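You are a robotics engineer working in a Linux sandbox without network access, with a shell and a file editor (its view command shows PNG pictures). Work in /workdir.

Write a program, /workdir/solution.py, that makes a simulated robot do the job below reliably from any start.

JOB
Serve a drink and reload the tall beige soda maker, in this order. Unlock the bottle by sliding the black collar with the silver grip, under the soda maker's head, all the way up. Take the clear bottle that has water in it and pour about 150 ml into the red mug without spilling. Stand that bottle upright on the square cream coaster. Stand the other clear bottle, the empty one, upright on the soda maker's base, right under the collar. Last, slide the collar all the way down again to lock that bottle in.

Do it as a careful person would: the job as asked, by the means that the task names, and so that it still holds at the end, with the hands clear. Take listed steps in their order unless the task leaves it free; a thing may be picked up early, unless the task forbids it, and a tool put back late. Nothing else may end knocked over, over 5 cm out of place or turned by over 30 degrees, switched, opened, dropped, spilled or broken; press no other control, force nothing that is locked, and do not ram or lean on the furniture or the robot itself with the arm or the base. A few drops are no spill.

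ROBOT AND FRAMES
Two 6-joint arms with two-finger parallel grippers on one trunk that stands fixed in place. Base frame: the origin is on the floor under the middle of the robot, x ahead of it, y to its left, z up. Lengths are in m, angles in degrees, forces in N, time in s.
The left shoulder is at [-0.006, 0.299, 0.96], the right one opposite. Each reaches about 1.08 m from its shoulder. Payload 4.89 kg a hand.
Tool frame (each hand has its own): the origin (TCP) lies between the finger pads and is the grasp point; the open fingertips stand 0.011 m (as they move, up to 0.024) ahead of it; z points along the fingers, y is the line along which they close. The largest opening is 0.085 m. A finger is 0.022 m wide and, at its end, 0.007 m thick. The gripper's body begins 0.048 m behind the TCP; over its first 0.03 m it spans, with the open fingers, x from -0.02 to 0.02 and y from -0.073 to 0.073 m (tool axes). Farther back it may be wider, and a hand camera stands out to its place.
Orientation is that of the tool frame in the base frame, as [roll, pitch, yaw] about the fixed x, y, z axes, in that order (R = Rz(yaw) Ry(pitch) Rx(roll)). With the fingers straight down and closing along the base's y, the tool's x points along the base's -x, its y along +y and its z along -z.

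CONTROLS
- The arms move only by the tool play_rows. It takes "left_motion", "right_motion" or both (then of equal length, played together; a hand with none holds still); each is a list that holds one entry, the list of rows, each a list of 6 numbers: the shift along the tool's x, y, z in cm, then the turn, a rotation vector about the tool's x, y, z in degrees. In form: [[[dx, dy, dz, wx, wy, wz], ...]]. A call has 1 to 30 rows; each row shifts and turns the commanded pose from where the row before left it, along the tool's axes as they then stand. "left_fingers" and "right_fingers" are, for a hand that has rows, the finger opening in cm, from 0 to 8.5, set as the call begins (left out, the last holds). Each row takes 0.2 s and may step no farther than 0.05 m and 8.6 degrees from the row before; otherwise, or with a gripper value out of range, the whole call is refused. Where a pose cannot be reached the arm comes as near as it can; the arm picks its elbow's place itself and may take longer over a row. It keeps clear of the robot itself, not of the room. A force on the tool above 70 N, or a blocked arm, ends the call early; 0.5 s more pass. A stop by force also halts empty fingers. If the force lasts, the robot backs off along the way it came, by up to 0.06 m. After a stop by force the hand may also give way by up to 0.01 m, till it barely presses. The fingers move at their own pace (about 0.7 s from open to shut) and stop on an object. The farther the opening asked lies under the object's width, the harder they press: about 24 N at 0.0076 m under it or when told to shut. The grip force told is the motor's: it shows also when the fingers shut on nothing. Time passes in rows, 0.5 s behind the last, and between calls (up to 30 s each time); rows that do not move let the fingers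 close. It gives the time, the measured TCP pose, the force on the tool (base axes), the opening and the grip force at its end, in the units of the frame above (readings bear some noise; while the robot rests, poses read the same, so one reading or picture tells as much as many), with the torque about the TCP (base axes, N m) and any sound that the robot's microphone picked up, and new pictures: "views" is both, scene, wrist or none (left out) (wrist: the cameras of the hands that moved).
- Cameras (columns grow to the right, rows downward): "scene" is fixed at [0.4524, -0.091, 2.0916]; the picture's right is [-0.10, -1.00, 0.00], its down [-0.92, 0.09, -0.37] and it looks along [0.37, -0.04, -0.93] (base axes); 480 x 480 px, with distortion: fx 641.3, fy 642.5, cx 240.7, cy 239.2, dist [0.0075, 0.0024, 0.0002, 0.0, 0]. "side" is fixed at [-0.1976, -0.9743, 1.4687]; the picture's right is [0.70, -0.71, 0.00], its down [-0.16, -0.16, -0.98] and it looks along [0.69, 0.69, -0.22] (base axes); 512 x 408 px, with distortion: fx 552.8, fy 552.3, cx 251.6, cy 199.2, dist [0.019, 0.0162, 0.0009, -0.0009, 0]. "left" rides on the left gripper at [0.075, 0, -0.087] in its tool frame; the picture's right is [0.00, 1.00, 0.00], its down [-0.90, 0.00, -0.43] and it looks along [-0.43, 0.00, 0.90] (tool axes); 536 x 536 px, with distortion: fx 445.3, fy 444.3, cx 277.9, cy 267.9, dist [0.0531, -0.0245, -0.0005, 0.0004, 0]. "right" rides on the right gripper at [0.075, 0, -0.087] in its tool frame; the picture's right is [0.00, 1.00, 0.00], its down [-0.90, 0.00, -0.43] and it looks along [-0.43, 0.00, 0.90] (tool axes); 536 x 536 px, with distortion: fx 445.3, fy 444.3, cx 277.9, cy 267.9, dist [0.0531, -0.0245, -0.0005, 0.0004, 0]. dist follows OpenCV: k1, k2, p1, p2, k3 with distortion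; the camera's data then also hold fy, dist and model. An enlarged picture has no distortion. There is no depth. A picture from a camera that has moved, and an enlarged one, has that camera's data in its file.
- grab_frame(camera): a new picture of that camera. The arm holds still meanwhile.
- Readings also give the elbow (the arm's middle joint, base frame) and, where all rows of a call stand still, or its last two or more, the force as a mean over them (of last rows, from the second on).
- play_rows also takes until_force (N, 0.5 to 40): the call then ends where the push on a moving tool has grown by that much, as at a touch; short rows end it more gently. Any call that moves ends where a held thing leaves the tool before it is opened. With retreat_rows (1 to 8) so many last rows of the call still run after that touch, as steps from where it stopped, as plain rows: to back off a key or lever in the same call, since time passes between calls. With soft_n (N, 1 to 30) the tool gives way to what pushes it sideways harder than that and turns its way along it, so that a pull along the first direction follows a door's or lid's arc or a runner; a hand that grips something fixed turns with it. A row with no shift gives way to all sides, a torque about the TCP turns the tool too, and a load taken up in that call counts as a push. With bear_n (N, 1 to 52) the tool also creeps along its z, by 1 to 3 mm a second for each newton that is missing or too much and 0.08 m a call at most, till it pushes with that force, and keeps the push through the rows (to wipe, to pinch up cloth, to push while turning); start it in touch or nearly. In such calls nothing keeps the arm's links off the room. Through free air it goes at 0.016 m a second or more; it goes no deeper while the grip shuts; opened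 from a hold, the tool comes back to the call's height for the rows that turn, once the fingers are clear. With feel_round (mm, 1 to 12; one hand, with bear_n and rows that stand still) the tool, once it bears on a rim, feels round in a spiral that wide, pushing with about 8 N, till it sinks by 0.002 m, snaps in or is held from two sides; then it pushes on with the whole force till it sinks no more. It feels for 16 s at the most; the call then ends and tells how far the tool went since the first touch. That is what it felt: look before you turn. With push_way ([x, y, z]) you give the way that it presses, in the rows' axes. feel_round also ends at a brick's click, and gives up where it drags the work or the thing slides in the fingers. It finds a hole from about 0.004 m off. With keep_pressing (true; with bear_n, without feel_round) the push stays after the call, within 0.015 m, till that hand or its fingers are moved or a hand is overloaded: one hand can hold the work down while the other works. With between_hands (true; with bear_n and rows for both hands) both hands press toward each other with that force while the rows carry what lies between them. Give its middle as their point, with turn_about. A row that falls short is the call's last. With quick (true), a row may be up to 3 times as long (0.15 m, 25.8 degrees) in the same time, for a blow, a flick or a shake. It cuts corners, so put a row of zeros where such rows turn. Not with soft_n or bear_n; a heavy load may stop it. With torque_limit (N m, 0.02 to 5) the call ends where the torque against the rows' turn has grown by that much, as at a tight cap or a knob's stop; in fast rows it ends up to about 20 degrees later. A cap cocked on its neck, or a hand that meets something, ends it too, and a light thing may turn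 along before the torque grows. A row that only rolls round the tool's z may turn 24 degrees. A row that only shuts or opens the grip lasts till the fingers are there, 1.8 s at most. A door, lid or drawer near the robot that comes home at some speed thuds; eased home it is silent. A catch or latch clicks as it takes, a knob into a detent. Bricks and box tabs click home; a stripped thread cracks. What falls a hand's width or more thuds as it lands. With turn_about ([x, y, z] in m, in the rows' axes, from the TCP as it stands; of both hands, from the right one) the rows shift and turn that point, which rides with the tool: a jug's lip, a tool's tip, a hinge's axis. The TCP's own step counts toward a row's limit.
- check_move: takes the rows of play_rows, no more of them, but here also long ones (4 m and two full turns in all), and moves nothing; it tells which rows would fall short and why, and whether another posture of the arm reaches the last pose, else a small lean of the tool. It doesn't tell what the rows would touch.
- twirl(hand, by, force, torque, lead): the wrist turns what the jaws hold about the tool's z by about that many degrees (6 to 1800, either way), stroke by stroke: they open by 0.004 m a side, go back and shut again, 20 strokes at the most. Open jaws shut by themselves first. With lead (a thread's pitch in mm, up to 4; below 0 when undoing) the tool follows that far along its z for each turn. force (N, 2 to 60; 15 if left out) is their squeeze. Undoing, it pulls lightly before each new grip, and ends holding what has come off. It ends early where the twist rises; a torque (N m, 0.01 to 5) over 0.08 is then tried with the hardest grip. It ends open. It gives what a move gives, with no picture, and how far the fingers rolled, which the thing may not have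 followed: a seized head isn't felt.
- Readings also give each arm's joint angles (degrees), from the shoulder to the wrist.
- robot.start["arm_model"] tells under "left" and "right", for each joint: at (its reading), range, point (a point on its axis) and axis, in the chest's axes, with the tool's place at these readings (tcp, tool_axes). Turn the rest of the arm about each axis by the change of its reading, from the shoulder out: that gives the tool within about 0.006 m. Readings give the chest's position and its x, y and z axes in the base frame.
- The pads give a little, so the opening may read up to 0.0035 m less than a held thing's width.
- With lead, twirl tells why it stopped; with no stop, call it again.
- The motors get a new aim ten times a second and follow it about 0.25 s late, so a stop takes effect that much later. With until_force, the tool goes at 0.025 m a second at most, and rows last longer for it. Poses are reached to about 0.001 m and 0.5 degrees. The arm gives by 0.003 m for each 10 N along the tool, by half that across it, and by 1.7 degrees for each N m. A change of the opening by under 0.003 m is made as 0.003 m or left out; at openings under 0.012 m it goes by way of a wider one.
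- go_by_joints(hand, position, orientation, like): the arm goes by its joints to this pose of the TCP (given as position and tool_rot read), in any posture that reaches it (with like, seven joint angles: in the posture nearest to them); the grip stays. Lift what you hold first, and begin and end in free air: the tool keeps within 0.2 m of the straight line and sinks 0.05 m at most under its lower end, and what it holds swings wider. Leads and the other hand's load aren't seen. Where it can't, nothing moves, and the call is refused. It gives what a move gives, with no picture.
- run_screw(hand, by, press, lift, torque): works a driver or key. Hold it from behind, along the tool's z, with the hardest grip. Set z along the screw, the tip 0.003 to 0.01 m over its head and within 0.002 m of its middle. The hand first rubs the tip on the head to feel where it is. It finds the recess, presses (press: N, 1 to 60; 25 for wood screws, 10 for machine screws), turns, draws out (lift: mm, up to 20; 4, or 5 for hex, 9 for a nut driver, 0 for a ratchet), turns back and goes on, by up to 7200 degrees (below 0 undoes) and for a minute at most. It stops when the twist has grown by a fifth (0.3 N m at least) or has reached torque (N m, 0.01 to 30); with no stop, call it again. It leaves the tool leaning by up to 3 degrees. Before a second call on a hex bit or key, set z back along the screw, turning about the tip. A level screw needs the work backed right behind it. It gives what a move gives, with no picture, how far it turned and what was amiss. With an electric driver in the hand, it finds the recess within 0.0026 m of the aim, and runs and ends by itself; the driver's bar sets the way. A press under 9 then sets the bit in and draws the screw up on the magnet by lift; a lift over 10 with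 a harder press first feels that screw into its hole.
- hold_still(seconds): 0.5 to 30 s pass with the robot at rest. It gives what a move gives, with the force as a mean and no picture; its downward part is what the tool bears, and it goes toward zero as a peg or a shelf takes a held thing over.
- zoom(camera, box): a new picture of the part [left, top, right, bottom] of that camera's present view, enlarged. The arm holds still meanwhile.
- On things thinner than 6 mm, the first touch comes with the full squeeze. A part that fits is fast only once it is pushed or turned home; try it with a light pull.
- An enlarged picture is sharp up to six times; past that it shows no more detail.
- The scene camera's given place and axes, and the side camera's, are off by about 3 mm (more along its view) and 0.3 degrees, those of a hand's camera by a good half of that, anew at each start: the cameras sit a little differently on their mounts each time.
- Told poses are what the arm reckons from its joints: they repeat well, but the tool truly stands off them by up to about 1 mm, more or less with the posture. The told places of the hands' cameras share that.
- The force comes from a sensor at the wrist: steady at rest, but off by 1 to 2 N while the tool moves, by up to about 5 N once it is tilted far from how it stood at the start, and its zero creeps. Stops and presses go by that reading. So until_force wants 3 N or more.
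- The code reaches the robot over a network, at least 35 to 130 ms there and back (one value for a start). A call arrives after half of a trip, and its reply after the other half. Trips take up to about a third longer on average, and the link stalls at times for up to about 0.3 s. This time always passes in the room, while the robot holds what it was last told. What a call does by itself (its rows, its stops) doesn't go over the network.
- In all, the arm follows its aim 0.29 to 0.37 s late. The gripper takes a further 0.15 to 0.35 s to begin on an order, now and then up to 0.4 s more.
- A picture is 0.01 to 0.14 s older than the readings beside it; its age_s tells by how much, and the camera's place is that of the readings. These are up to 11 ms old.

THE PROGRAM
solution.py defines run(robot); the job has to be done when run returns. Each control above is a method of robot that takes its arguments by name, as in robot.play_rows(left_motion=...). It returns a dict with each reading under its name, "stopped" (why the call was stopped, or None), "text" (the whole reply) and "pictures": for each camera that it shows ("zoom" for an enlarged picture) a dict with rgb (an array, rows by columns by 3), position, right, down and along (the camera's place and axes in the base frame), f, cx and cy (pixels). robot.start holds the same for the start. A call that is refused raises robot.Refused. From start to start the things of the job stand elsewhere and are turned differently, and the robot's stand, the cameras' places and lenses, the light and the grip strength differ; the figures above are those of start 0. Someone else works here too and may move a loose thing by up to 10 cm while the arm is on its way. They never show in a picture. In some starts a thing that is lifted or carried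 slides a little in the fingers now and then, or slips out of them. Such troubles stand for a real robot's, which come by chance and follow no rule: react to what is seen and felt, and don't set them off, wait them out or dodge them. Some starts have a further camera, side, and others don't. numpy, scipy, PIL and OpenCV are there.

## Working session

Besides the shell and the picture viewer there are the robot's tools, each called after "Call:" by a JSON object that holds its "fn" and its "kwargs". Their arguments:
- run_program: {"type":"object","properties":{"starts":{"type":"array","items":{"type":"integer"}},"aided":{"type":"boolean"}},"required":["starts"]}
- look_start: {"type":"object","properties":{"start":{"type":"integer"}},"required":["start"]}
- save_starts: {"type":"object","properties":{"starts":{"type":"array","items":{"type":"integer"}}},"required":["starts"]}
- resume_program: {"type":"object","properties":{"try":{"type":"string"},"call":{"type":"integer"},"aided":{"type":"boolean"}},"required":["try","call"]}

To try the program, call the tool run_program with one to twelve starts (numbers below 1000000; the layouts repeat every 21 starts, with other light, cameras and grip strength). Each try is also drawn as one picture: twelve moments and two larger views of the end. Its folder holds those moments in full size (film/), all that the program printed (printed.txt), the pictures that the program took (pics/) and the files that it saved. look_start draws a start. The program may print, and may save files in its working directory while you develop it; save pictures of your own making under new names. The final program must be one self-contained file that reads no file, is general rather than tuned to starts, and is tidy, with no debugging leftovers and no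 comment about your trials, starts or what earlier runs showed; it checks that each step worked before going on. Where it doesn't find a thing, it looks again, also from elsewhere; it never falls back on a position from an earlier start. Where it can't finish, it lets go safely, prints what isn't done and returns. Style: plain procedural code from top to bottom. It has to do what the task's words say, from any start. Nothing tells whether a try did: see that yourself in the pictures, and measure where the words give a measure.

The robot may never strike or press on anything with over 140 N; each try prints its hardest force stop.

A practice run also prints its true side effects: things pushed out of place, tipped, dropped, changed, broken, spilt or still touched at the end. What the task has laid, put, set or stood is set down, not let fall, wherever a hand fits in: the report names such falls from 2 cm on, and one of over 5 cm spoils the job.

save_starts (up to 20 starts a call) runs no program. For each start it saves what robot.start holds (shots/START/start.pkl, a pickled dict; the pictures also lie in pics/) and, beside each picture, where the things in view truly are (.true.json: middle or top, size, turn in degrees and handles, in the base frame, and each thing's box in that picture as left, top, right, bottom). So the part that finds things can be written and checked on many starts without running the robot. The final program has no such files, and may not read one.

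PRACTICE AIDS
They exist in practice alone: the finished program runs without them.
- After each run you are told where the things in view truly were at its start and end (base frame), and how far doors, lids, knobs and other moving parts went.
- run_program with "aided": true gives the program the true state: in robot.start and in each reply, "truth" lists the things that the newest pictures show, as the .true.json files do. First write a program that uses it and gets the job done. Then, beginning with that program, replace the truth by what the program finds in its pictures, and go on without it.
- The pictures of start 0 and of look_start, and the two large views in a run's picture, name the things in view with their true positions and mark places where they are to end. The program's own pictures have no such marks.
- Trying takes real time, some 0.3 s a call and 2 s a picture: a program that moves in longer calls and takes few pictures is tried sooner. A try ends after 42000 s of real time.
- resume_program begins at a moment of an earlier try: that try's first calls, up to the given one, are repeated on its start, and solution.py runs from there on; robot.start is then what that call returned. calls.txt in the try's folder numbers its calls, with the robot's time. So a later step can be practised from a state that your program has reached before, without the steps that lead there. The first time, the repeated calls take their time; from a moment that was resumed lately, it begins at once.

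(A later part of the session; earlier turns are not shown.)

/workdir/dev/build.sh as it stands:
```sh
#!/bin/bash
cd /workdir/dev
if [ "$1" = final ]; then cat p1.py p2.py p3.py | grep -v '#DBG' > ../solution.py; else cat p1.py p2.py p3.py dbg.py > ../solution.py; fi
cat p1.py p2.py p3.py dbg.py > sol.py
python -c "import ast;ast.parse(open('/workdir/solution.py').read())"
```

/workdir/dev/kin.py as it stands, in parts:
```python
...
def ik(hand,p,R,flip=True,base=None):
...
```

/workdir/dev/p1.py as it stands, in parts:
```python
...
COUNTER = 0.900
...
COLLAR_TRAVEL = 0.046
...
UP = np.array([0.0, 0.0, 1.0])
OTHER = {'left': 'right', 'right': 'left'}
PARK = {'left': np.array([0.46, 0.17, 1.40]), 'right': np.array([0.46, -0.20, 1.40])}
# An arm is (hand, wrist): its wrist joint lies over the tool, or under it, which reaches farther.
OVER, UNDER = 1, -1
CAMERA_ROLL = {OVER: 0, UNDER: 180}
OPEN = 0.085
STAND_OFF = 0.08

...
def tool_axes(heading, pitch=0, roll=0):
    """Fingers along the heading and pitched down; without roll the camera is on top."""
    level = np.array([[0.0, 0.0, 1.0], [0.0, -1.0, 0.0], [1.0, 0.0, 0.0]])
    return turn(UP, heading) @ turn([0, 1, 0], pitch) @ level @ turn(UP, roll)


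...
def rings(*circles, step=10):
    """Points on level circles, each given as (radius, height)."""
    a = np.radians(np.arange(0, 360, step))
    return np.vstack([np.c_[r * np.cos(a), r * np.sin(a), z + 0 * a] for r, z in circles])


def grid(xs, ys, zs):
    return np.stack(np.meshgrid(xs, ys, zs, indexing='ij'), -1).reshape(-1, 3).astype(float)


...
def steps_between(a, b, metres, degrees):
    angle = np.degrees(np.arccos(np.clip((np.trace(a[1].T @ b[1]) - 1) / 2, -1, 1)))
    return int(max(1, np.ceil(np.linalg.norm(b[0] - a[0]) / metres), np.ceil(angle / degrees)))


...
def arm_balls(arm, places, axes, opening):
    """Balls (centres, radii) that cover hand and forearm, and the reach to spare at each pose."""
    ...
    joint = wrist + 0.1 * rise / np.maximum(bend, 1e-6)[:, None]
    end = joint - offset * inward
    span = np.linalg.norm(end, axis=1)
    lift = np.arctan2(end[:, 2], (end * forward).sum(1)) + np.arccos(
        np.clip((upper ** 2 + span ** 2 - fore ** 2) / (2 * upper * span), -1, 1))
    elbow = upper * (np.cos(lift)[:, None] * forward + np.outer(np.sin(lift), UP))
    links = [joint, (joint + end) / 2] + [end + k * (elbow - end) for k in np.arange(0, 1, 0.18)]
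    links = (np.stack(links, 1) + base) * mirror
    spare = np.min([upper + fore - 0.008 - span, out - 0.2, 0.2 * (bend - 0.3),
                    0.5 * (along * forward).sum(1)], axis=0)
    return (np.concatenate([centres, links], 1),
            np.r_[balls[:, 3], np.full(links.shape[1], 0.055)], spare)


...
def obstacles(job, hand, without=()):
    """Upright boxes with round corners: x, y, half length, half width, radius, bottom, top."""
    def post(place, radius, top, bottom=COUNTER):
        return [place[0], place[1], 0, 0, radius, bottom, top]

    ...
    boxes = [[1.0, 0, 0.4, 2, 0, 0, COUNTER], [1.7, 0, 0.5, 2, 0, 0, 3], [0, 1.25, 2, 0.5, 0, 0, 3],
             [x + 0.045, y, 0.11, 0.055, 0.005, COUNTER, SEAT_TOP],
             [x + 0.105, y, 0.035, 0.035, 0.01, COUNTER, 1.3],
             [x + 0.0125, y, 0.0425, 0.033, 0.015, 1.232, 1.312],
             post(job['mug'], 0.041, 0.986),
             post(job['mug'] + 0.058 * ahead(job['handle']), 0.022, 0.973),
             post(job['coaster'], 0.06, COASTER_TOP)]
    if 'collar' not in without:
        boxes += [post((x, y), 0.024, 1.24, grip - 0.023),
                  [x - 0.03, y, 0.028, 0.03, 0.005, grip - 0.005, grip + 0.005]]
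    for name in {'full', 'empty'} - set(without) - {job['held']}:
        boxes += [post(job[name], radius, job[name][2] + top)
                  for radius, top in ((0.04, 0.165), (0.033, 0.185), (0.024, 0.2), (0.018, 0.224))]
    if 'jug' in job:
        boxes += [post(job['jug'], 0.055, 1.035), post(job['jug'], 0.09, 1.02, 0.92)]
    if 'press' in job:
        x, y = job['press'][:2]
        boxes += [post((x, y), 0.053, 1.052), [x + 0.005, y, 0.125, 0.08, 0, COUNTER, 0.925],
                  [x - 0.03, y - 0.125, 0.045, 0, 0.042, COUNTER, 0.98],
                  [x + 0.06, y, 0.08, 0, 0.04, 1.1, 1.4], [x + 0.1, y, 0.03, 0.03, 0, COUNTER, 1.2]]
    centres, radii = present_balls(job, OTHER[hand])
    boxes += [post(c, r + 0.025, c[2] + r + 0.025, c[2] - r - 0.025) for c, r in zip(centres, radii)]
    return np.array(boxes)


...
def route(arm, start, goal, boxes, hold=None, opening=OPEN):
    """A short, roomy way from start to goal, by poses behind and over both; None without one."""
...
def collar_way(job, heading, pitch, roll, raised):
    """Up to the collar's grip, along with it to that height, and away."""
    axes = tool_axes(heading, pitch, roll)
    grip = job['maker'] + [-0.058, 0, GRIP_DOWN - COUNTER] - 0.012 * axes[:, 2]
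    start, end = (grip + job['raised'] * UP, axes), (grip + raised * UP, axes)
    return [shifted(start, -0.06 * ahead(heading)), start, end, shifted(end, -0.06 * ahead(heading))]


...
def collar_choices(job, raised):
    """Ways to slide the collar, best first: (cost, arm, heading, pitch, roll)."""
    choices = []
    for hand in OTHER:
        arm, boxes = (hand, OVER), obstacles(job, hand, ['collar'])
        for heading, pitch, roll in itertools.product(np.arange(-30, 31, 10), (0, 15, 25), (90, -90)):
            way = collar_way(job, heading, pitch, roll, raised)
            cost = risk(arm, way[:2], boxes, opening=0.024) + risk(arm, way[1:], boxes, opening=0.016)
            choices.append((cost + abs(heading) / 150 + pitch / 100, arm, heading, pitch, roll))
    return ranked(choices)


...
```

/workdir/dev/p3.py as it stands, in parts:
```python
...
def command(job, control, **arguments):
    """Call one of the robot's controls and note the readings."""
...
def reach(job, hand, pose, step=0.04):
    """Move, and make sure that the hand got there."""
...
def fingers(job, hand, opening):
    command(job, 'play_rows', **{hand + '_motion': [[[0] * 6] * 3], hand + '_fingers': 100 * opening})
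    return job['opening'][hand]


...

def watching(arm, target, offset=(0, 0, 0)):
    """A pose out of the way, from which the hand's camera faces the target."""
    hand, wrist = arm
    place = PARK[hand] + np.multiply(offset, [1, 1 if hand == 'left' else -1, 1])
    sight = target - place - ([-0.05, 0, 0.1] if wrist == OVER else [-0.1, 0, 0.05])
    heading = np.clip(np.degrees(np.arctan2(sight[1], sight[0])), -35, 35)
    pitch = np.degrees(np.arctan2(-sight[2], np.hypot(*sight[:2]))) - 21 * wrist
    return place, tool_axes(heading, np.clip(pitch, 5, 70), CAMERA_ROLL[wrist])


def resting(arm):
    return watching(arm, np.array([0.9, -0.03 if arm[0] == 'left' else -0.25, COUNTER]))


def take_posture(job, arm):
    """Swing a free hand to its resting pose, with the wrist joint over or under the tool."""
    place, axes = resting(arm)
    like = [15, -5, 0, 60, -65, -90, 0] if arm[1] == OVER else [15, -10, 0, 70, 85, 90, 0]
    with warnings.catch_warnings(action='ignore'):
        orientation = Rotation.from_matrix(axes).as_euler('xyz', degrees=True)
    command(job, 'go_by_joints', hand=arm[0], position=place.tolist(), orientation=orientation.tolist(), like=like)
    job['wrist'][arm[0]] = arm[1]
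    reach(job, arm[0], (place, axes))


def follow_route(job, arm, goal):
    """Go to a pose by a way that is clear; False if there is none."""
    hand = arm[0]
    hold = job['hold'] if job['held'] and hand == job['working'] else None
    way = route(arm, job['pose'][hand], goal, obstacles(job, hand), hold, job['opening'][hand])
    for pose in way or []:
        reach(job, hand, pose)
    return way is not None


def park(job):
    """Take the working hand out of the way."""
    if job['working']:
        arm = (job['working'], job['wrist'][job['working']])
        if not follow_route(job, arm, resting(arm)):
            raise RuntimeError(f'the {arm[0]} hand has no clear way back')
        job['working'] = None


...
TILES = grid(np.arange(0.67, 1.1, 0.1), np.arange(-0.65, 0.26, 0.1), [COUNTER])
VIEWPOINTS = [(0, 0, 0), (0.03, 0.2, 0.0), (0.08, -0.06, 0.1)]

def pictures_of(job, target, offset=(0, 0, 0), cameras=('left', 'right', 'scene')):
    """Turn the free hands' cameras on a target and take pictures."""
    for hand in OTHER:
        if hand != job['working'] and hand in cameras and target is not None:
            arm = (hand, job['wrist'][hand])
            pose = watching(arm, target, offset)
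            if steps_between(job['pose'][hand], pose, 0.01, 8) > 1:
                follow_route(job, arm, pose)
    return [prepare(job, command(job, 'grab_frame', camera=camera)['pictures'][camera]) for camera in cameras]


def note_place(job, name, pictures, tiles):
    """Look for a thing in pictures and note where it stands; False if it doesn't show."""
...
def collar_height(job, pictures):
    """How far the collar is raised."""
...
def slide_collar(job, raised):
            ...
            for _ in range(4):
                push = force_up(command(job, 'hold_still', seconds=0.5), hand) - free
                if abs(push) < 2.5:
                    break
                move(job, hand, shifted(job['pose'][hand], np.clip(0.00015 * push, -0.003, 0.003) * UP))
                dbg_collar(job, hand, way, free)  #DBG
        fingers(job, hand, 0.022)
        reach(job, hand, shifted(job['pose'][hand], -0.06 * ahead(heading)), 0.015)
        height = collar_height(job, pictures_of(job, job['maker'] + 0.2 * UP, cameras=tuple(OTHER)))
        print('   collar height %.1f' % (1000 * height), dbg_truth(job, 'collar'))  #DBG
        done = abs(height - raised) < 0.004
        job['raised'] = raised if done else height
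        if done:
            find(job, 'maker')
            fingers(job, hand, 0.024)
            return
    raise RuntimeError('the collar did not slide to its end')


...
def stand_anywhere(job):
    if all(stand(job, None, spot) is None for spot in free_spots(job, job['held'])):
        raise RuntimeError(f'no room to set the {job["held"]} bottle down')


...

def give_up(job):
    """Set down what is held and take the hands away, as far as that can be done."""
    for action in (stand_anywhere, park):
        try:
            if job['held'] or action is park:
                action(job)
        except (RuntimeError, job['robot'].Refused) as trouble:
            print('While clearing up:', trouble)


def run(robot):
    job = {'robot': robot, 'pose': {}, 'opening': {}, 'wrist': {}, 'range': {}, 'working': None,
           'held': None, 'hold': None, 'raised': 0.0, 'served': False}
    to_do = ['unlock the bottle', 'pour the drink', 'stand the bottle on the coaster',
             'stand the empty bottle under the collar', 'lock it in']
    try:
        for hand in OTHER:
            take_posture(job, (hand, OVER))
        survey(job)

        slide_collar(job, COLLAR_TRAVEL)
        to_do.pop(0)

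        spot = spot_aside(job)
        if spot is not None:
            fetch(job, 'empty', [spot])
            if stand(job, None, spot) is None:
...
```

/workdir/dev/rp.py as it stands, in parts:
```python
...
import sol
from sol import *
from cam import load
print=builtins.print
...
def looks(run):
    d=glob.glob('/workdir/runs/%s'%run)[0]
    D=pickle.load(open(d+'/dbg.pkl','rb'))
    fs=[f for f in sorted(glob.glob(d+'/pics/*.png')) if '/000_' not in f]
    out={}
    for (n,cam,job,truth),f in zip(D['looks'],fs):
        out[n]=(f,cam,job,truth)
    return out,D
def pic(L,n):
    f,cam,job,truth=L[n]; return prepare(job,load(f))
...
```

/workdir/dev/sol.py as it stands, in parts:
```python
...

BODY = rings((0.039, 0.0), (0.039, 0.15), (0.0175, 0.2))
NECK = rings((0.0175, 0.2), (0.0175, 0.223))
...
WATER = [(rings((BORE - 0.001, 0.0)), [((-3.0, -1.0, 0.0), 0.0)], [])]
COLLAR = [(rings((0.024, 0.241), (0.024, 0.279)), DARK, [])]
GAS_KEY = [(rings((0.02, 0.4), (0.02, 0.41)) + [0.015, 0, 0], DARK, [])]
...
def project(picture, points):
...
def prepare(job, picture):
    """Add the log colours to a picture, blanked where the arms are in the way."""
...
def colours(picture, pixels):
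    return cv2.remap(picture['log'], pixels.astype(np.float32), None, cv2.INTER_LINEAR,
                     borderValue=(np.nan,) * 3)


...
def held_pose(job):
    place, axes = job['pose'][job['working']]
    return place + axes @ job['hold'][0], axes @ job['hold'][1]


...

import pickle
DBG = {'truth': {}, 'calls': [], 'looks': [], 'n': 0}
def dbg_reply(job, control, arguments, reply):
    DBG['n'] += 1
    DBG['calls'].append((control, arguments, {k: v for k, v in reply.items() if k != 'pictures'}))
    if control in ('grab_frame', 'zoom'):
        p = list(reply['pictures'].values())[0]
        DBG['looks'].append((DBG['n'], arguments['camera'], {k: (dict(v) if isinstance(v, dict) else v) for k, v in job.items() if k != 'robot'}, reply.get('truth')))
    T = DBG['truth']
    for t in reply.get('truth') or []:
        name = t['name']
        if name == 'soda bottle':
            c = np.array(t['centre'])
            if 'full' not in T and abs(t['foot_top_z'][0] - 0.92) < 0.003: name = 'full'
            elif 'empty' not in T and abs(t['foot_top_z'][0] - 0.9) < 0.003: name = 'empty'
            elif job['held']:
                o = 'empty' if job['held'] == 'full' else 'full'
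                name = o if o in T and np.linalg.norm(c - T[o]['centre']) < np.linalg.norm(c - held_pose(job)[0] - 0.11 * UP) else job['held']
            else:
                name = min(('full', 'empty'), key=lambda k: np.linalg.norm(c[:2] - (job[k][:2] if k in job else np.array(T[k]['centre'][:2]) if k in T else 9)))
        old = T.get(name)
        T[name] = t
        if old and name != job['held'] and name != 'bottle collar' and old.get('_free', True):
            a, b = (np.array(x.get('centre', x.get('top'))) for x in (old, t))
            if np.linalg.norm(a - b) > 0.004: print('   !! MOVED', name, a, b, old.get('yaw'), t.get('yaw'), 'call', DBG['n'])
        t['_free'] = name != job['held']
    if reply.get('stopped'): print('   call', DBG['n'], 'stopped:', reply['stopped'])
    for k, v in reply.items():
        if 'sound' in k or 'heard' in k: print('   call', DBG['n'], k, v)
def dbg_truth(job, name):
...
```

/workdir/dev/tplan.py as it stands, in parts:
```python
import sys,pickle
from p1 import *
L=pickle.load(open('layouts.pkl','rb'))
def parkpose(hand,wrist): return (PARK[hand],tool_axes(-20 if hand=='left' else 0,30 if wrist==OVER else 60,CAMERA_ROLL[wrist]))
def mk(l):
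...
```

```bash
cd /workdir/dev; python - <<'E'
s=open('p1.py').read()
s=s.replace("""    spare = np.min([upper + fore - 0.008 - span, out - 0.2, 0.2 * (bend - 0.3),
                    0.5 * (along * forward).sum(1)], axis=0)
""","""    nod = (np.arctan2(((end - elbow) * forward).sum(1), (end - elbow)[:, 2])
           - np.arctan2(rise[:, 2], -(rise * forward).sum(1)))
    spare = np.min([upper + fore - 0.008 - span, out - 0.2, 0.2 * (bend - 0.3),
                    0.5 * (along * forward).sum(1), 0.2 * (nod + np.radians(64))], axis=0)
""")
s=s.replace("post(job['jug'], 0.055, 1.035), post(job['jug'], 0.09, 1.02, 0.92)","post(job['jug'], 0.055, 1.032), post(job['jug'], 0.095, 1.02, 0.92)")
s=s.replace("0.08, 0, COUNTER, 0.925]","0.08, 0, COUNTER, 0.917]").replace("0.042, COUNTER, 0.98]","0.042, COUNTER, 0.942]")
s=s.replace("""PARK = {'left': np.array([0.46, 0.17, 1.40]), 'right': np.array([0.46, -0.20, 1.40])}
""","")
s=s.replace("""CAMERA_ROLL = {OVER: 0, UNDER: 180}
""","""CAMERA_ROLL = {OVER: 0, UNDER: 180}
PARK = {OVER: np.array([0.47, 0.185, 1.38]), UNDER: np.array([0.52, 0.185, 1.42])}      # the left hand's
""")
s=s.replace("grip - 0.023)","grip - 0.02)")
open('p1.py','w').write(s)
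s=open('p2.py').read()
s=s.replace("BODY = rings((0.039, 0.0), (0.039, 0.15), (0.0175, 0.2))","BODY = rings((0.035, 0.0), (0.039, 0.012), (0.039, 0.15), (0.0175, 0.2))")
s=s.replace("(0.024, 0.241)","(0.024, 0.245)")
open('p2.py','w').write(s)
s=open('p3.py').read()
a=s.index("def watching");b=s.index("def resting")
s=s[:a]+'''def watching(arm, target, offset=(0, 0, 0)):
    """A pose out of the way, from which the hand's camera faces the target."""
    hand, wrist = arm
    place = (PARK[wrist] + offset) * [1, 1 if hand == 'left' else -1, 1]
    sight = target - place - ([-0.05, 0, 0.1] if wrist == OVER else [-0.1, 0, 0.05])
    heading = np.clip(np.degrees(np.arctan2(sight[1], sight[0])), -40, 40)
    pitch = np.degrees(np.arctan2(-sight[2], np.hypot(*sight[:2]))) - 21 * wrist
    return place, tool_axes(heading, np.clip(pitch, 0, 22 if wrist == OVER else 75), CAMERA_ROLL[wrist])


'''+s[b:]
s=s.replace("np.array([0.9, -0.03 if arm[0] == 'left' else -0.25, COUNTER])","np.array([0.9, 0.0 if arm[0] == 'left' else -0.22, 1.05])")
a=s.index("def follow_route");b=s.index("def park")
s=s[:a]+'''def follow_route(job, arm, goal, go=reach):
    """Go to a pose by a way that is clear; False if there is none."""
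    hand = arm[0]
    hold = job['hold'] if job['held'] and hand == job['working'] else None
    way = route(arm, job['pose'][hand], goal, obstacles(job, hand), hold, job['opening'][hand])
    for pose in way or []:
        go(job, hand, pose)
    return way is not None


'''+s[b:]
s=s.replace("follow_route(job, arm, pose)\n    return [prepare","follow_route(job, arm, pose, move)\n    return [prepare")
s=s.replace("take_posture(job, (hand, OVER))\n        survey","take_posture(job, (hand, UNDER))\n        survey")
s=s.replace("""    command(job, 'go_by_joints', hand=arm[0], position=place.tolist(), orientation=orientation.tolist(), like=like)
    job['wrist'][arm[0]] = arm[1]
    reach(job, arm[0], (place, axes))
""","""    command(job, 'go_by_joints', hand=arm[0], position=place.tolist(), orientation=orientation.tolist(), like=like)
    job['wrist'][arm[0]] = arm[1]
    if steps_between(job['pose'][arm[0]], (place, axes), 0.01, 3) > 1:
        raise RuntimeError(f'the {arm[0]} hand did not reach its resting pose')
""")
s=s.replace("""    return [prepare(job, command(job, 'grab_frame', camera=camera)['pictures'][camera]) for camera in cameras]
""","""    job['pictures'] = [prepare(job, command(job, 'grab_frame', camera=camera)['pictures'][camera])
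                       for camera in cameras]
    return job['pictures']
""")
s=s.replace("""        way = collar_way(job, heading, pitch, roll, raised)
        fingers(job, hand, 0.024)
""","""        way, seen = collar_way(job, heading, pitch, roll, raised), collar_height(job, job['pictures'])
        fingers(job, hand, 0.024)
""")
a=s.index("        height = collar_height(job, pictures_of");b=s.index("    raise RuntimeError('the collar did not")
s=s[:a]+'''        pictures = pictures_of(job, job['maker'] + 0.2 * UP, cameras=tuple(OTHER))
        height = np.clip(job['raised'] + collar_height(job, pictures) - seen, 0, COLLAR_TRAVEL)
        print('   collar height %.1f seen %.1f %.1f' % (1000 * height, 1000 * seen, 1000 * collar_height(job, pictures)), dbg_truth(job, 'collar'))  #DBG
        job['raised'] = raised if abs(height - raised) < 0.003 else height
        note_place(job, 'maker', pictures, [job['maker']])
        if job['raised'] == raised:
            return
'''+s[b:]
a=s.index("def give_up");b=s.index("def run(")
s=s[:a]+'''def give_up(job):
    """Set down what is held and take the hand away, as far as that can be done."""
    try:
        if job['held']:
            stand_anywhere(job)
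        park(job)
    except (RuntimeError, job['robot'].Refused) as trouble:
        print(f'While clearing up: {trouble}.')


'''+s[b:]
open('p3.py','w').write(s)
s=open('dbg.py').read()
s=s.replace("import pickle\n","""import pickle, builtins
def print(*a):
    text = ' '.join(str(x) for x in a)
    open('log.txt', 'a').write(text + '\\n')
    if text.startswith(('Done', 'Stopped', 'While', 'calls', '   !!')): builtins.print(text)
""")
s=s.replace("if k != 'robot'}","if k not in ('robot', 'pictures')}")
s=s.replace("name != 'bottle collar' and","name in ('full', 'empty', 'mug', 'transfer coaster', 'soda maker', 'milk jug', 'citrus press') and")
open('dbg.py','w').write(s)
s=open('tplan.py').read()
s=s.replace("from p1 import *","from sol import *\nfrom builtins import print")
s=s.replace("(PARK[hand],tool_axes(-20 if hand=='left' else 0,30 if wrist==OVER else 60,CAMERA_ROLL[wrist]))","resting((hand,wrist))")
open('tplan.py','w').write(s)
E
./build.sh; cat > t8.py <<'E'
from sol import *
from builtins import print
from kin import ik
for h in OTHER:
    for w in (OVER,UNDER):
        p,R=resting((h,w)); print(h,w,ik(h,p,R,w==OVER).round(0),arm_balls((h,w),p[None],R[None],OPEN)[2])
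        for off in VIEWPOINTS:
            out=[]
            for t in ([0.68,0.18,0.9],[0.68,-0.1,0.95],[0.7,-0.45,0.95],[1.03,0.16,1.1],[1.0,-0.2,0.95]):
                p,R=watching((h,w),np.array(t),off); out.append(int(1000*arm_balls((h,w),p[None],R[None],OPEN)[2][0]))
            print('   ',off,out)
E
python t8.py
```

```text
left 1 [  5. -14.   0.  77. -47. -75.  -5.] [0.04871646]
    (0, 0, 0) [45, 15, 45, 83, 41]
    (0.03, 0.2, 0.0) [-133, -133, -24, 13, -20]
    (0.08, -0.06, 0.1) [-85, -35, -35, -68, -25]
left -1 [  9.  -7.   0.  66.  89.  84. -10.] [0.12480928]
    (0, 0, 0) [57, 59, 129, 137, 133]
    (0.03, 0.2, 0.0) [56, 87, 102, 118, 106]
    (0.08, -0.06, 0.1) [-90, -78, -42, -33, -42]
right 1 [  28.   -4.    0.   68.  -50. -120.   13.] [0.04742016]
    (0, 0, 0) [15, 46, -94, 32, 46]
    (0.03, 0.2, 0.0) [-133, -133, 40, -39, -10]
    (0.08, -0.06, 0.1) [-35, -31, -170, 9, -74]
right -1 [ 17.  -3.   0.  61.  85. 100.  19.] [0.10617724]
    (0, 0, 0) [65, 60, 32, 131, 105]
    (0.03, 0.2, 0.0) [91, 56, 70, 89, 116]
    (0.08, -0.06, 0.1) [-78, -78, -108, -5, -73]
```

```bash
cd /workdir/dev; python - <<'E'
s=open('p3.py').read()
s=s.replace("VIEWPOINTS = [(0, 0, 0), (0.03, 0.2, 0.0), (0.08, -0.06, 0.1)]","VIEWPOINTS = [(0, 0, 0), (0.11, 0.2, -0.03), (0.09, 0, -0.1)]")
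s=s.replace("""    place = (PARK[wrist] + offset) * [1, 1 if hand == 'left' else -1, 1]
""","""    outward = 1 if hand == 'left' else -1
    place = (PARK[wrist] + offset) * [1, outward, 1]
""")
s=s.replace("np.clip(np.degrees(np.arctan2(sight[1], sight[0])), -40, 40)","outward * np.clip(outward * np.degrees(np.arctan2(sight[1], sight[0])), -45, 18)")
open('p3.py','w').write(s)
E
./build.sh; python t8.py
```

```text
left 1 [  5. -14.   0.  77. -47. -75.  -5.] [0.04871646]
    (0, 0, 0) [45, 1, 32, 83, 41]
    (0.11, 0.2, -0.03) [-87, -87, -45, 41, -60]
    (0.09, 0, -0.1) [103, 66, 54, 133, 82]
left -1 [  9.  -7.   0.  66.  89.  84. -10.] [0.12480928]
    (0, 0, 0) [57, 57, 124, 137, 133]
    (0.11, 0.2, -0.03) [40, 72, 100, 120, 103]
    (0.09, 0, -0.1) [98, 104, 121, 138, 128]
right 1 [  28.   -4.    0.   68.  -50. -120.   13.] [0.04742016]
    (0, 0, 0) [1, 46, 14, 32, 46]
    (0.11, 0.2, -0.03) [-87, -87, 66, -41, 28]
    (0.09, 0, -0.1) [66, 98, 78, 93, 110]
right -1 [ 17.  -3.   0.  61.  85. 100.  19.] [0.10617724]
    (0, 0, 0) [63, 60, 49, 131, 105]
    (0.11, 0.2, -0.03) [76, 40, 56, 89, 95]
    (0.09, 0, -0.1) [113, 100, 95, 124, 138]
```

Call:
{"fn": "run_program", "kwargs": {"starts": [6], "aided": true}}

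```text
start 6: the program ran to its end; ended at 298 s after 175 calls; force stops 0; side effects: none; picture: runs/011_start6/film.png
truly, at the start (base frame, m): bottle collar middle [0.968, 0.097, 1.159], slid to 0.046 (shut 0.0, open 0.046); soda bottle middle [0.985, 0.097, 1.031], turned 0.0 degrees; mug middle [0.764, -0.028, 0.942], turned -150.0 degrees; transfer coaster middle [0.703, 0.142, 0.902], turned 111.0 degrees; soda bottle middle [0.93, -0.114, 1.011], turned 86.0 degrees; soda maker seat top [0.985, 0.097, 0.921], turned -90.0 degrees
truly, at the end (base frame, m): bottle collar middle [0.968, 0.097, 1.205], slid to 0.0 (shut 0.0, open 0.046); soda bottle middle [0.691, -0.3, 1.011], turned -7.0 degrees; mug middle [0.764, -0.028, 0.942], turned -150.0 degrees; transfer coaster middle [0.703, 0.142, 0.902], turned 111.0 degrees; soda bottle middle [0.93, -0.114, 1.011], turned 86.0 degrees; soda maker seat top [0.985, 0.097, 0.921], turned -90.0 degrees
truly, parts that move: bottle collar slides from 0 (shut) to 46 (open) mm: 46 at the start, 0 to 46 on the way, 0 at the end; soda maker gas key slides from 0 (shut) to 8 (open) mm: -0 at the start, -0 to -0 on the way, -0 at the end; coffee mill crank turns from 0 (shut) to 360 (open) degrees: -0 at the start, -0 to -0 on the way, -0 at the end; citrus press lever turns from 0 (shut) to 60 (open) degrees: -0 at the start, -0 to -0 on the way, -0 at the end; baking counter first fourth drawer slides from 0 (shut) to 432 (open) mm: 0 at the start, 0 to 0 on the way, 0 at the end
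Stopped: the mug did not get its serving. Not done: pour the drink; stand the bottle on the coaster; stand the empty bottle under the collar; lock it in.
calls 175 looks 67 t 297.9 cpu 24
```

```bash
cd /workdir; cat runs/011_start6/log.txt | cut -c1-260; cd dev; python rp.py 011_start6
```

```text
   maker   #5 score 1.29 [0.76 0.32 0.19] d 0.80 err [-3.3 -0.5] kept [-3.3 -0.5]
   mug     #5 score 2.35 [0.81 0.84 0.70] d 0.69 err [-2.2 -0.8] kept [-2.2 -0.8] handle 210.0 -150.0
   coaster #5 score 1.84 [0.68 0.28 0.90] d 0.63 err [-0.7 -0.5] kept [-0.7 -0.5]
   empty   #5 score 1.82 [0.65 0.75 0.43] d 0.77 err [ 1.8 -0.4] kept [ 1.8 -0.4]
   press   #5 score 1.33 [0.63 0.69 0.00] d 0.82 [ 0.996 -0.297]
   NOT FOUND jug     #5 score 0.45 [0.00 0.44 0.00] [ 0.765 -0.5    0.9  ] None
   maker   #11 score 1.60 [0.42 0.76 0.27] d 0.35 err [1.7 1.6] kept [1.7 1.6]
   collar z -0.1 F 0.2 [0.3, 0.7] 0.0095
   collar z 45.6 F -15.5 [2.4, -0.9] 0.0095
   collar z 47.0 F -15.1 [2.5, 1.0] 0.0095
   collar z 46.2 F -10.6 [-0.9, 1.7] 0.0095
   collar z 46.0 F -6.1 [-1.7, -0.9] 0.0095
   collar z 45.9 F -3.9 [-1.0, -1.4] 0.0095
   collar z 45.9 F -1.0 [-1.0, -1.6] 0.0095
   collar height 44.5 seen 0.5 45.0 46.0
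   maker   #30 score 0.95 [0.27 0.53] d 0.38 err [-1.6  2.2] kept [-1.6  2.2]
take full ('left', 1) [0] -15.0 None
   full    #36 score 1.12 [0.29 0.62 0.07] d 0.25 err [-0.6  0.7] kept [-0.6  0.7]
   hold #43 [-1.4  0.5  0.6 -0.9] score 0.63 w 0.0794 true [0.6, -0.7, 0.1] tilt 0 mine 0.2
pour 0.0 -1
   mug     #49 score 0.81 [0.00 0.00 0.66] d 1.16 err [ 1.9 -0.8] kept [-2.2 -0.8] handle 210.0 -150.0
   hold #52 [ 1.1  0.1 -0.5 -0.2] score 0.51 w 0.0794 true [0.4, -0.9, 0.3] tilt 0 mine 0.0
   water 617 score 0.25 [array([6.1693e+02, 1.7000e-01]), array([6.3367e+02, 1.0000e-01])]
   tilt 72.1 -> 82.0 96.3 703.3639143730887
   log [(1.2, 691.1), (2.4, 682.0), (3.5, 670.7), (4.6, 667.7), (5.8, 669.7)] missing 116
   hold #63 [ 0.2 -0.1  0.6 -0. ] score 0.46 w 0.0794 true [0.6, -0.1, 0.5] tilt 0 mine 0.3
   water 629 score 0.30 [array([4.6123e+02, 2.6000e-01]), array([6.2697e+02, 1.3000e-01])]
   POURED -12
pour 0.0 -1
   mug     #68 score 0.85 [0.00 0.00 0.70] d 1.16 err [ 2.5 -0.5] kept [-2.2 -0.8] handle 210.0 -150.0
   hold #71 [ 1.3  0.4 -0.2 -0.4] score 0.49 w 0.0794 true [1.1, 0.0, 0.5] tilt 1 mine 0.4
   water 617 score 0.24 [array([6.1693e+02, 1.9000e-01]), array([6.7385e+02, 1.7000e-01])]
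   tilt 72.1 -> 82.0 126.4 642.2018348623853
   log [(1.1, 639.1), (2.3, 635.1), (3.4, 634.0)] missing 138
   hold #80 [ 0.2 -0.1  0.4  0.1] score 0.46 w 0.0794 true [1.4, -0.5, -0.0] tilt 0 mine 0.3
   water 632 score 0.24 [array([4.4449e+02, 2.3000e-01]), array([6.2362e+02, 1.2000e-01])]
   POURED -15
pour 0.0 -1
   mug     #85 score 0.85 [0.00 0.00 0.70] d 1.16 err [ 2.2 -1.4] kept [-2.2 -0.8] handle 210.0 -150.0
   hold #88 [ 2.2 -0.2  0.7  1.1] score 0.50 w 0.0794 true [1.1, -0.4, 0.3] tilt 0 mine 0.2
   water 672 score 0.21 [array([4.4784e+02, 2.4000e-01]), array([6.7385e+02, 1.4000e-01])]
   tilt 65.9 -> 82.0 155.0 632.0081549439349
   log [(1.2, 627.9), (2.3, 629.0)] missing 209
   hold #96 [ 1.3  0.8 -0.1 -0.5] score 0.48 w 0.0794 true [0.6, -0.4, 0.0] tilt 0 mine 0.3
   water 622 score 0.24 [array([4.4449e+02, 3.1000e-01]), array([6.253e+02, 1.200e-01])]
   POURED -5
pour 0.0 -1
   mug     #101 score 0.85 [0.00 0.00 0.70] d 1.16 err [ 2.2 -1.4] kept [-2.2 -0.8] handle 210.0 -150.0
   hold #104 [ 0.4 -0.1  0.3  0.4] score 0.48 w 0.0794 true [0.4, 0.2, -0.1] tilt 0 mine 0.2
   water 617 score 0.29 [array([6.1693e+02, 2.0000e-01]), array([6.7385e+02, 1.3000e-01])]
   tilt 72.1 -> 82.0 181.9 621.8144750254842
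   log [(1.1, 638.1), (2.3, 634.0), (3.4, 635.1)] missing 141
   hold #113 [ 1.4  0.9 -0.2  0.5] score 0.48 w 0.0794 true [0.7, -0.1, -0.1] tilt 0 mine 0.1
   water 665 score 0.23 [array([4.3779e+02, 1.5000e-01]), array([6.3702e+02, 1.2000e-01])]
   POURED -49
pour 0.0 -1
   mug     #118 score 0.85 [0.00 0.00 0.70] d 1.16 err [ 1.9 -0.8] kept [-2.2 -0.8] handle 210.0 -150.0
   hold #121 [0.2 0.  0.6 0. ] score 0.47 w 0.0794 true [0.6, 0.0, -0.4] tilt 0 mine 0.1
   water 667 score 0.27 [array([6.1358e+02, 1.6000e-01]), array([6.6715e+02, 1.5000e-01])]
   tilt 66.7 -> 82.0 210.4 601.4271151885831
   log [(1.2, 626.9), (2.3, 629.0)] missing 207
   hold #129 [ 1.2  0.5 -0.5 -0.1] score 0.49 w 0.0794 true [1.3, -0.6, -0.3] tilt 0 mine 0.3
   water 632 score 0.27 [array([6.3199e+02, 1.4000e-01]), array([6.3199e+02, 1.3000e-01])]
   POURED -15
pour 0.0 -1
   mug     #134 score 0.85 [0.00 0.00 0.70] d 1.16 err [ 2.2 -1.4] kept [-2.2 -0.8] handle 210.0 -150.0
   hold #137 [ 1.  -0.   0.7  1.4] score 0.51 w 0.0794 true [1.0, -0.5, -0.2] tilt 1 mine 0.4
   water 612 score 0.28 [array([6.119e+02, 2.200e-01]), array([6.6213e+02, 1.3000e-01])]
   tilt 72.5 -> 82.0 237.0 570.8460754332314
   log [(1.2, 603.5), (2.3, 599.4), (3.5, 602.4)] missing 139
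   hold #146 [0.3 0.  0.5 0.5] score 0.44 w 0.0794 true [1.5, -0.1, -0.0] tilt 0 mine 0.4
   water 634 score 0.24 [array([4.3612e+02, 1.8000e-01]), array([6.3367e+02, 1.3000e-01])]
   POURED -17
pour 0.0 -1
   mug     #151 score 0.84 [0.00 0.00 0.69] d 1.16 err [ 3.1 -0.8] kept [-2.2 -0.8] handle 210.0 -150.0
   hold #154 [ 0.5 -0.1  0.5  1. ] score 0.50 w 0.0794 true [1.3, 0.4, 0.7] tilt 0 mine 0.3
   water 612 score 0.27 [array([6.119e+02, 2.100e-01]), array([6.6882e+02, 1.5000e-01])]
   tilt 72.5 -> 82.0 264.5 591.2334352701325
   log [(1.1, 636.1), (2.3, 637.1)] missing 148
   hold #162 [ 1.6  0.5 -0.2 -0.2] score 0.48 w 0.0794 true [0.5, 0.2, -0.1] tilt 0 mine 0.3
   water 630 score 0.22 [array([4.3109e+02, 1.3000e-01]), array([6.3869e+02, 1.2000e-01])]
   POURED -13
Stopped: the mug did not get its serving. Not done: pour the drink; stand the bottle on the coaster; stand the empty bottle under the collar; lock it in.
stand full None -22.5
   hold #166 [ 3.6 -0.4  2.9 10.6] score 0.36 w 0.0794 true [0.4, -0.3, 0.0] tilt 0 mine 0.1
   call 169 stopped: stopped in row 14 (left hand): the force on the tool changed by as much as was asked; the commanded pose now lies on the row's line, as far along as the tool got
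   touch stopped in row 14 (left hand): the force on the tool changed by as much as was asked; the commanded pose now lies on the row's line, as far along as the tool got foot 0.2 [0.7, 0.6, -2.4]
   full    #174 score 1.59 [0.25 0.51 0.68] d 0.25 err [ 3.4 -0. ] kept [ 3.4 -0. ]
calls 175 looks 67 t 297.9 cpu 24
{3: 'l', 4: 'r', 5: 's', 9: 'l', 10: 'r', 11: 's', 29: 'l', 30: 'r', 34: 'l', 35: 'r', 36: 's', 42: 'l', 43: 'r', 47: 'l', 48: 'r', 49: 's', 51: 'l', 52: 'r', 62: 'l', 63: 'r', 66: 'l', 67: 'r', 68: 's', 70: 'l', 71: 'r', 79: 'l', 80: 'r', 83: 'l', 84: 'r', 85: 's', 87: 'l', 88: 'r', 95: 'l', 96: 'r', 99: 'l', 100: 'r', 101: 's', 103: 'l', 104: 'r', 112: 'l', 113: 'r', 116: 'l', 117: 'r', 118: 's', 120: 'l', 121: 'r', 128: 'l', 129: 'r', 132: 'l', 133: 'r', 134: 's', 136: 'l', 137: 'r', 145: 'l', 146: 'r', 149: 'l', 150: 'r', 151: 's', 153: 'l', 154: 'r', 161: 'l', 162: 'r', 165: 'l', 166: 'r', 172: 'l', 173: 'r', 174: 's'}
```

```bash
cd /workdir/dev; python rp.py 011_start6 3 4 48 51 52 62 63 161 162 165 166 172
```

```text
(no output)
```

View /workdir/dev/g.png

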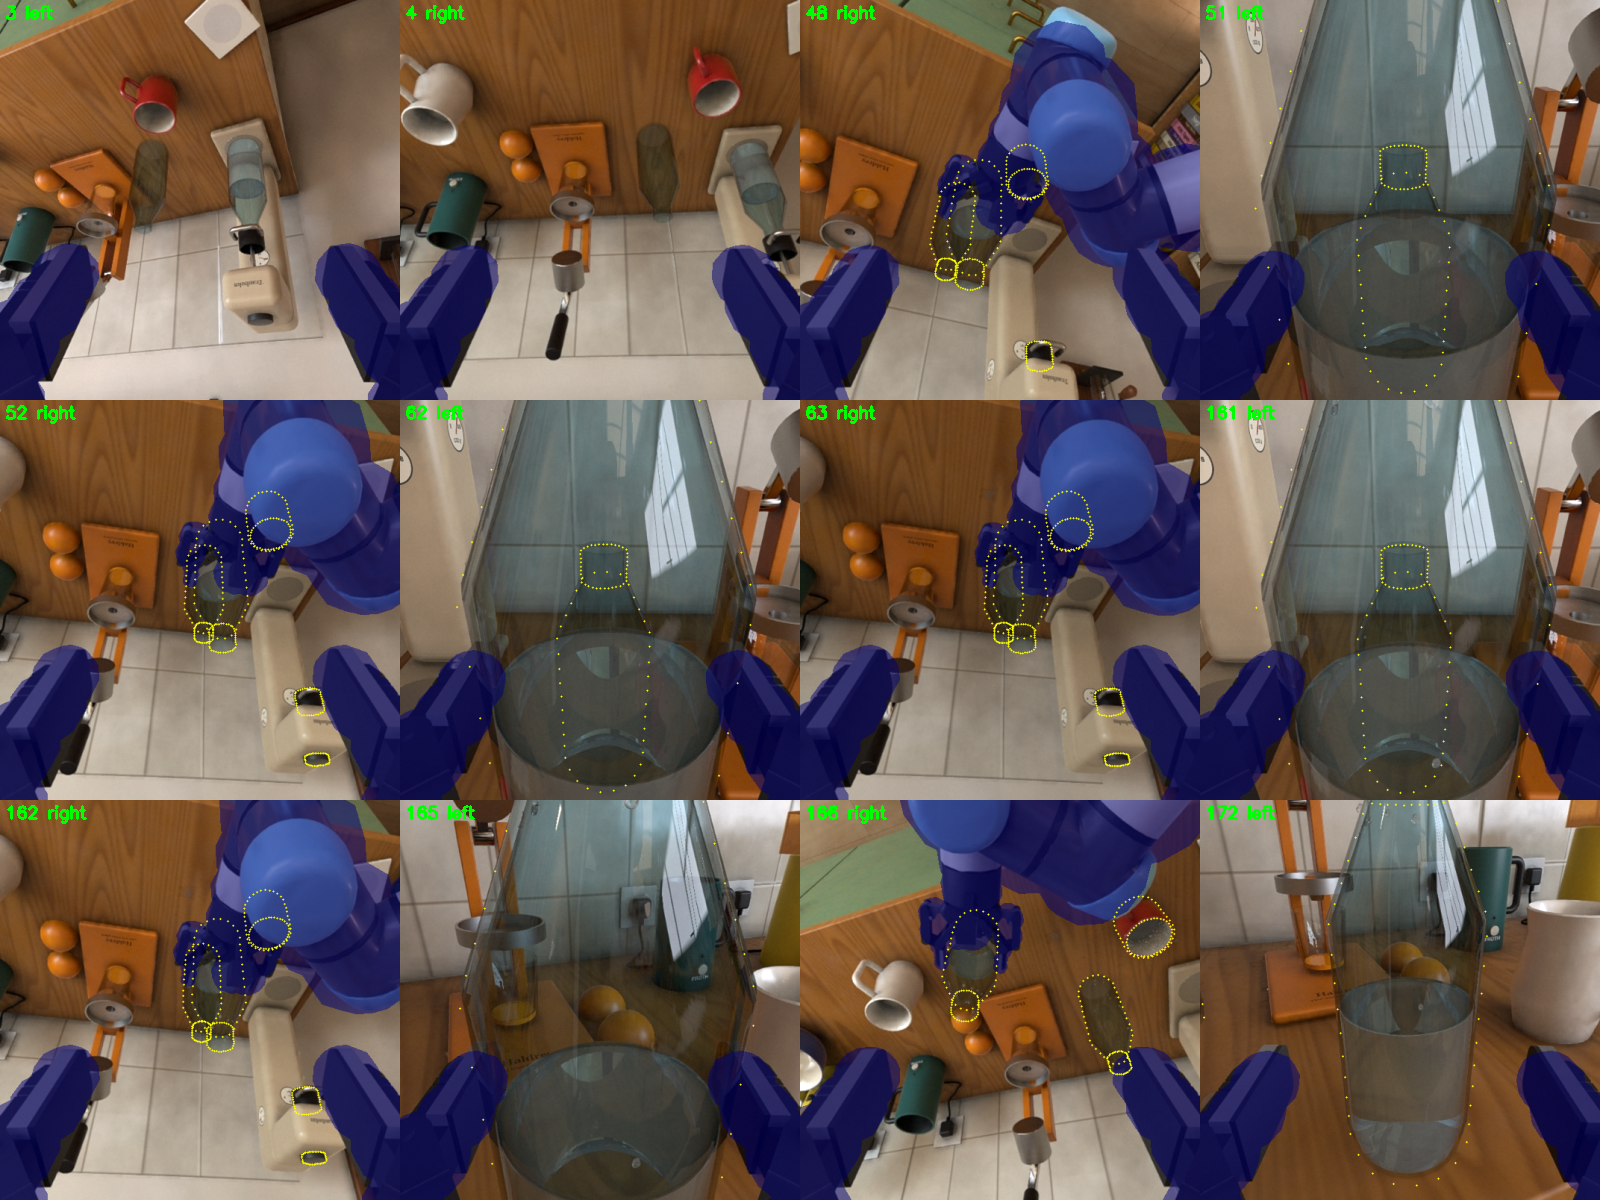

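```bash
cd /workdir/dev; cat > t10.py <<'E'
from rp import *
import matplotlib; matplotlib.use('Agg'); import matplotlib.pyplot as plt
L,D=looks('011_start6')
ns=[34,42,51,62,79,161,165,172]
fig,ax=plt.subplots(len(ns),2,figsize=(16,14))
levels=np.arange(0.03,0.165,0.0003)
for row,n in enumerate(ns):
    p=pic(L,n);job=L[n][2];foot=held_pose(job)[0] if job['held'] else job['full']
    v=(foot-p['position']);hd=np.degrees(np.arctan2(v[1],v[0]))
    for col,base in enumerate((0,180)):
        a=np.radians(hd+base+np.arange(-60,61,4));ring=0.036*np.c_[np.cos(a),np.sin(a),0*a]
        uv=project(p,foot+ring+levels[:,None,None]*UP); px=max(1.3,0.0007*p['f']/np.linalg.norm(v+0.1*UP))
        d=uv-project(p,foot+ring+(levels[:,None,None]-0.001)*UP); d/=np.linalg.norm(d,axis=-1,keepdims=True)
        st=colours(p,uv-px*d)-colours(p,uv+px*d)
        for f,c in((st[...,0],'r'),(st[...,2],'b'),(st[...,2]-st[...,0],'k')): ax[row,col].plot(levels*1000,np.nansum(np.tanh(f*8),1)/len(a),c)
        ax[row,col].set_title('%d %s'%(n,'far' if base==0 else 'near'),fontsize=8);ax[row,col].set_ylim(-1,1);ax[row,col].grid()
plt.tight_layout();plt.savefig('g.png',dpi=90)
E
python t10.py 2>&1 | tail -3
```

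```text
    import matplotlib; matplotlib.use('Agg'); import matplotlib.pyplot as plt
    ^^^^^^^^^^^^^^^^^
ModuleNotFoundError: No module named 'matplotlib'
```

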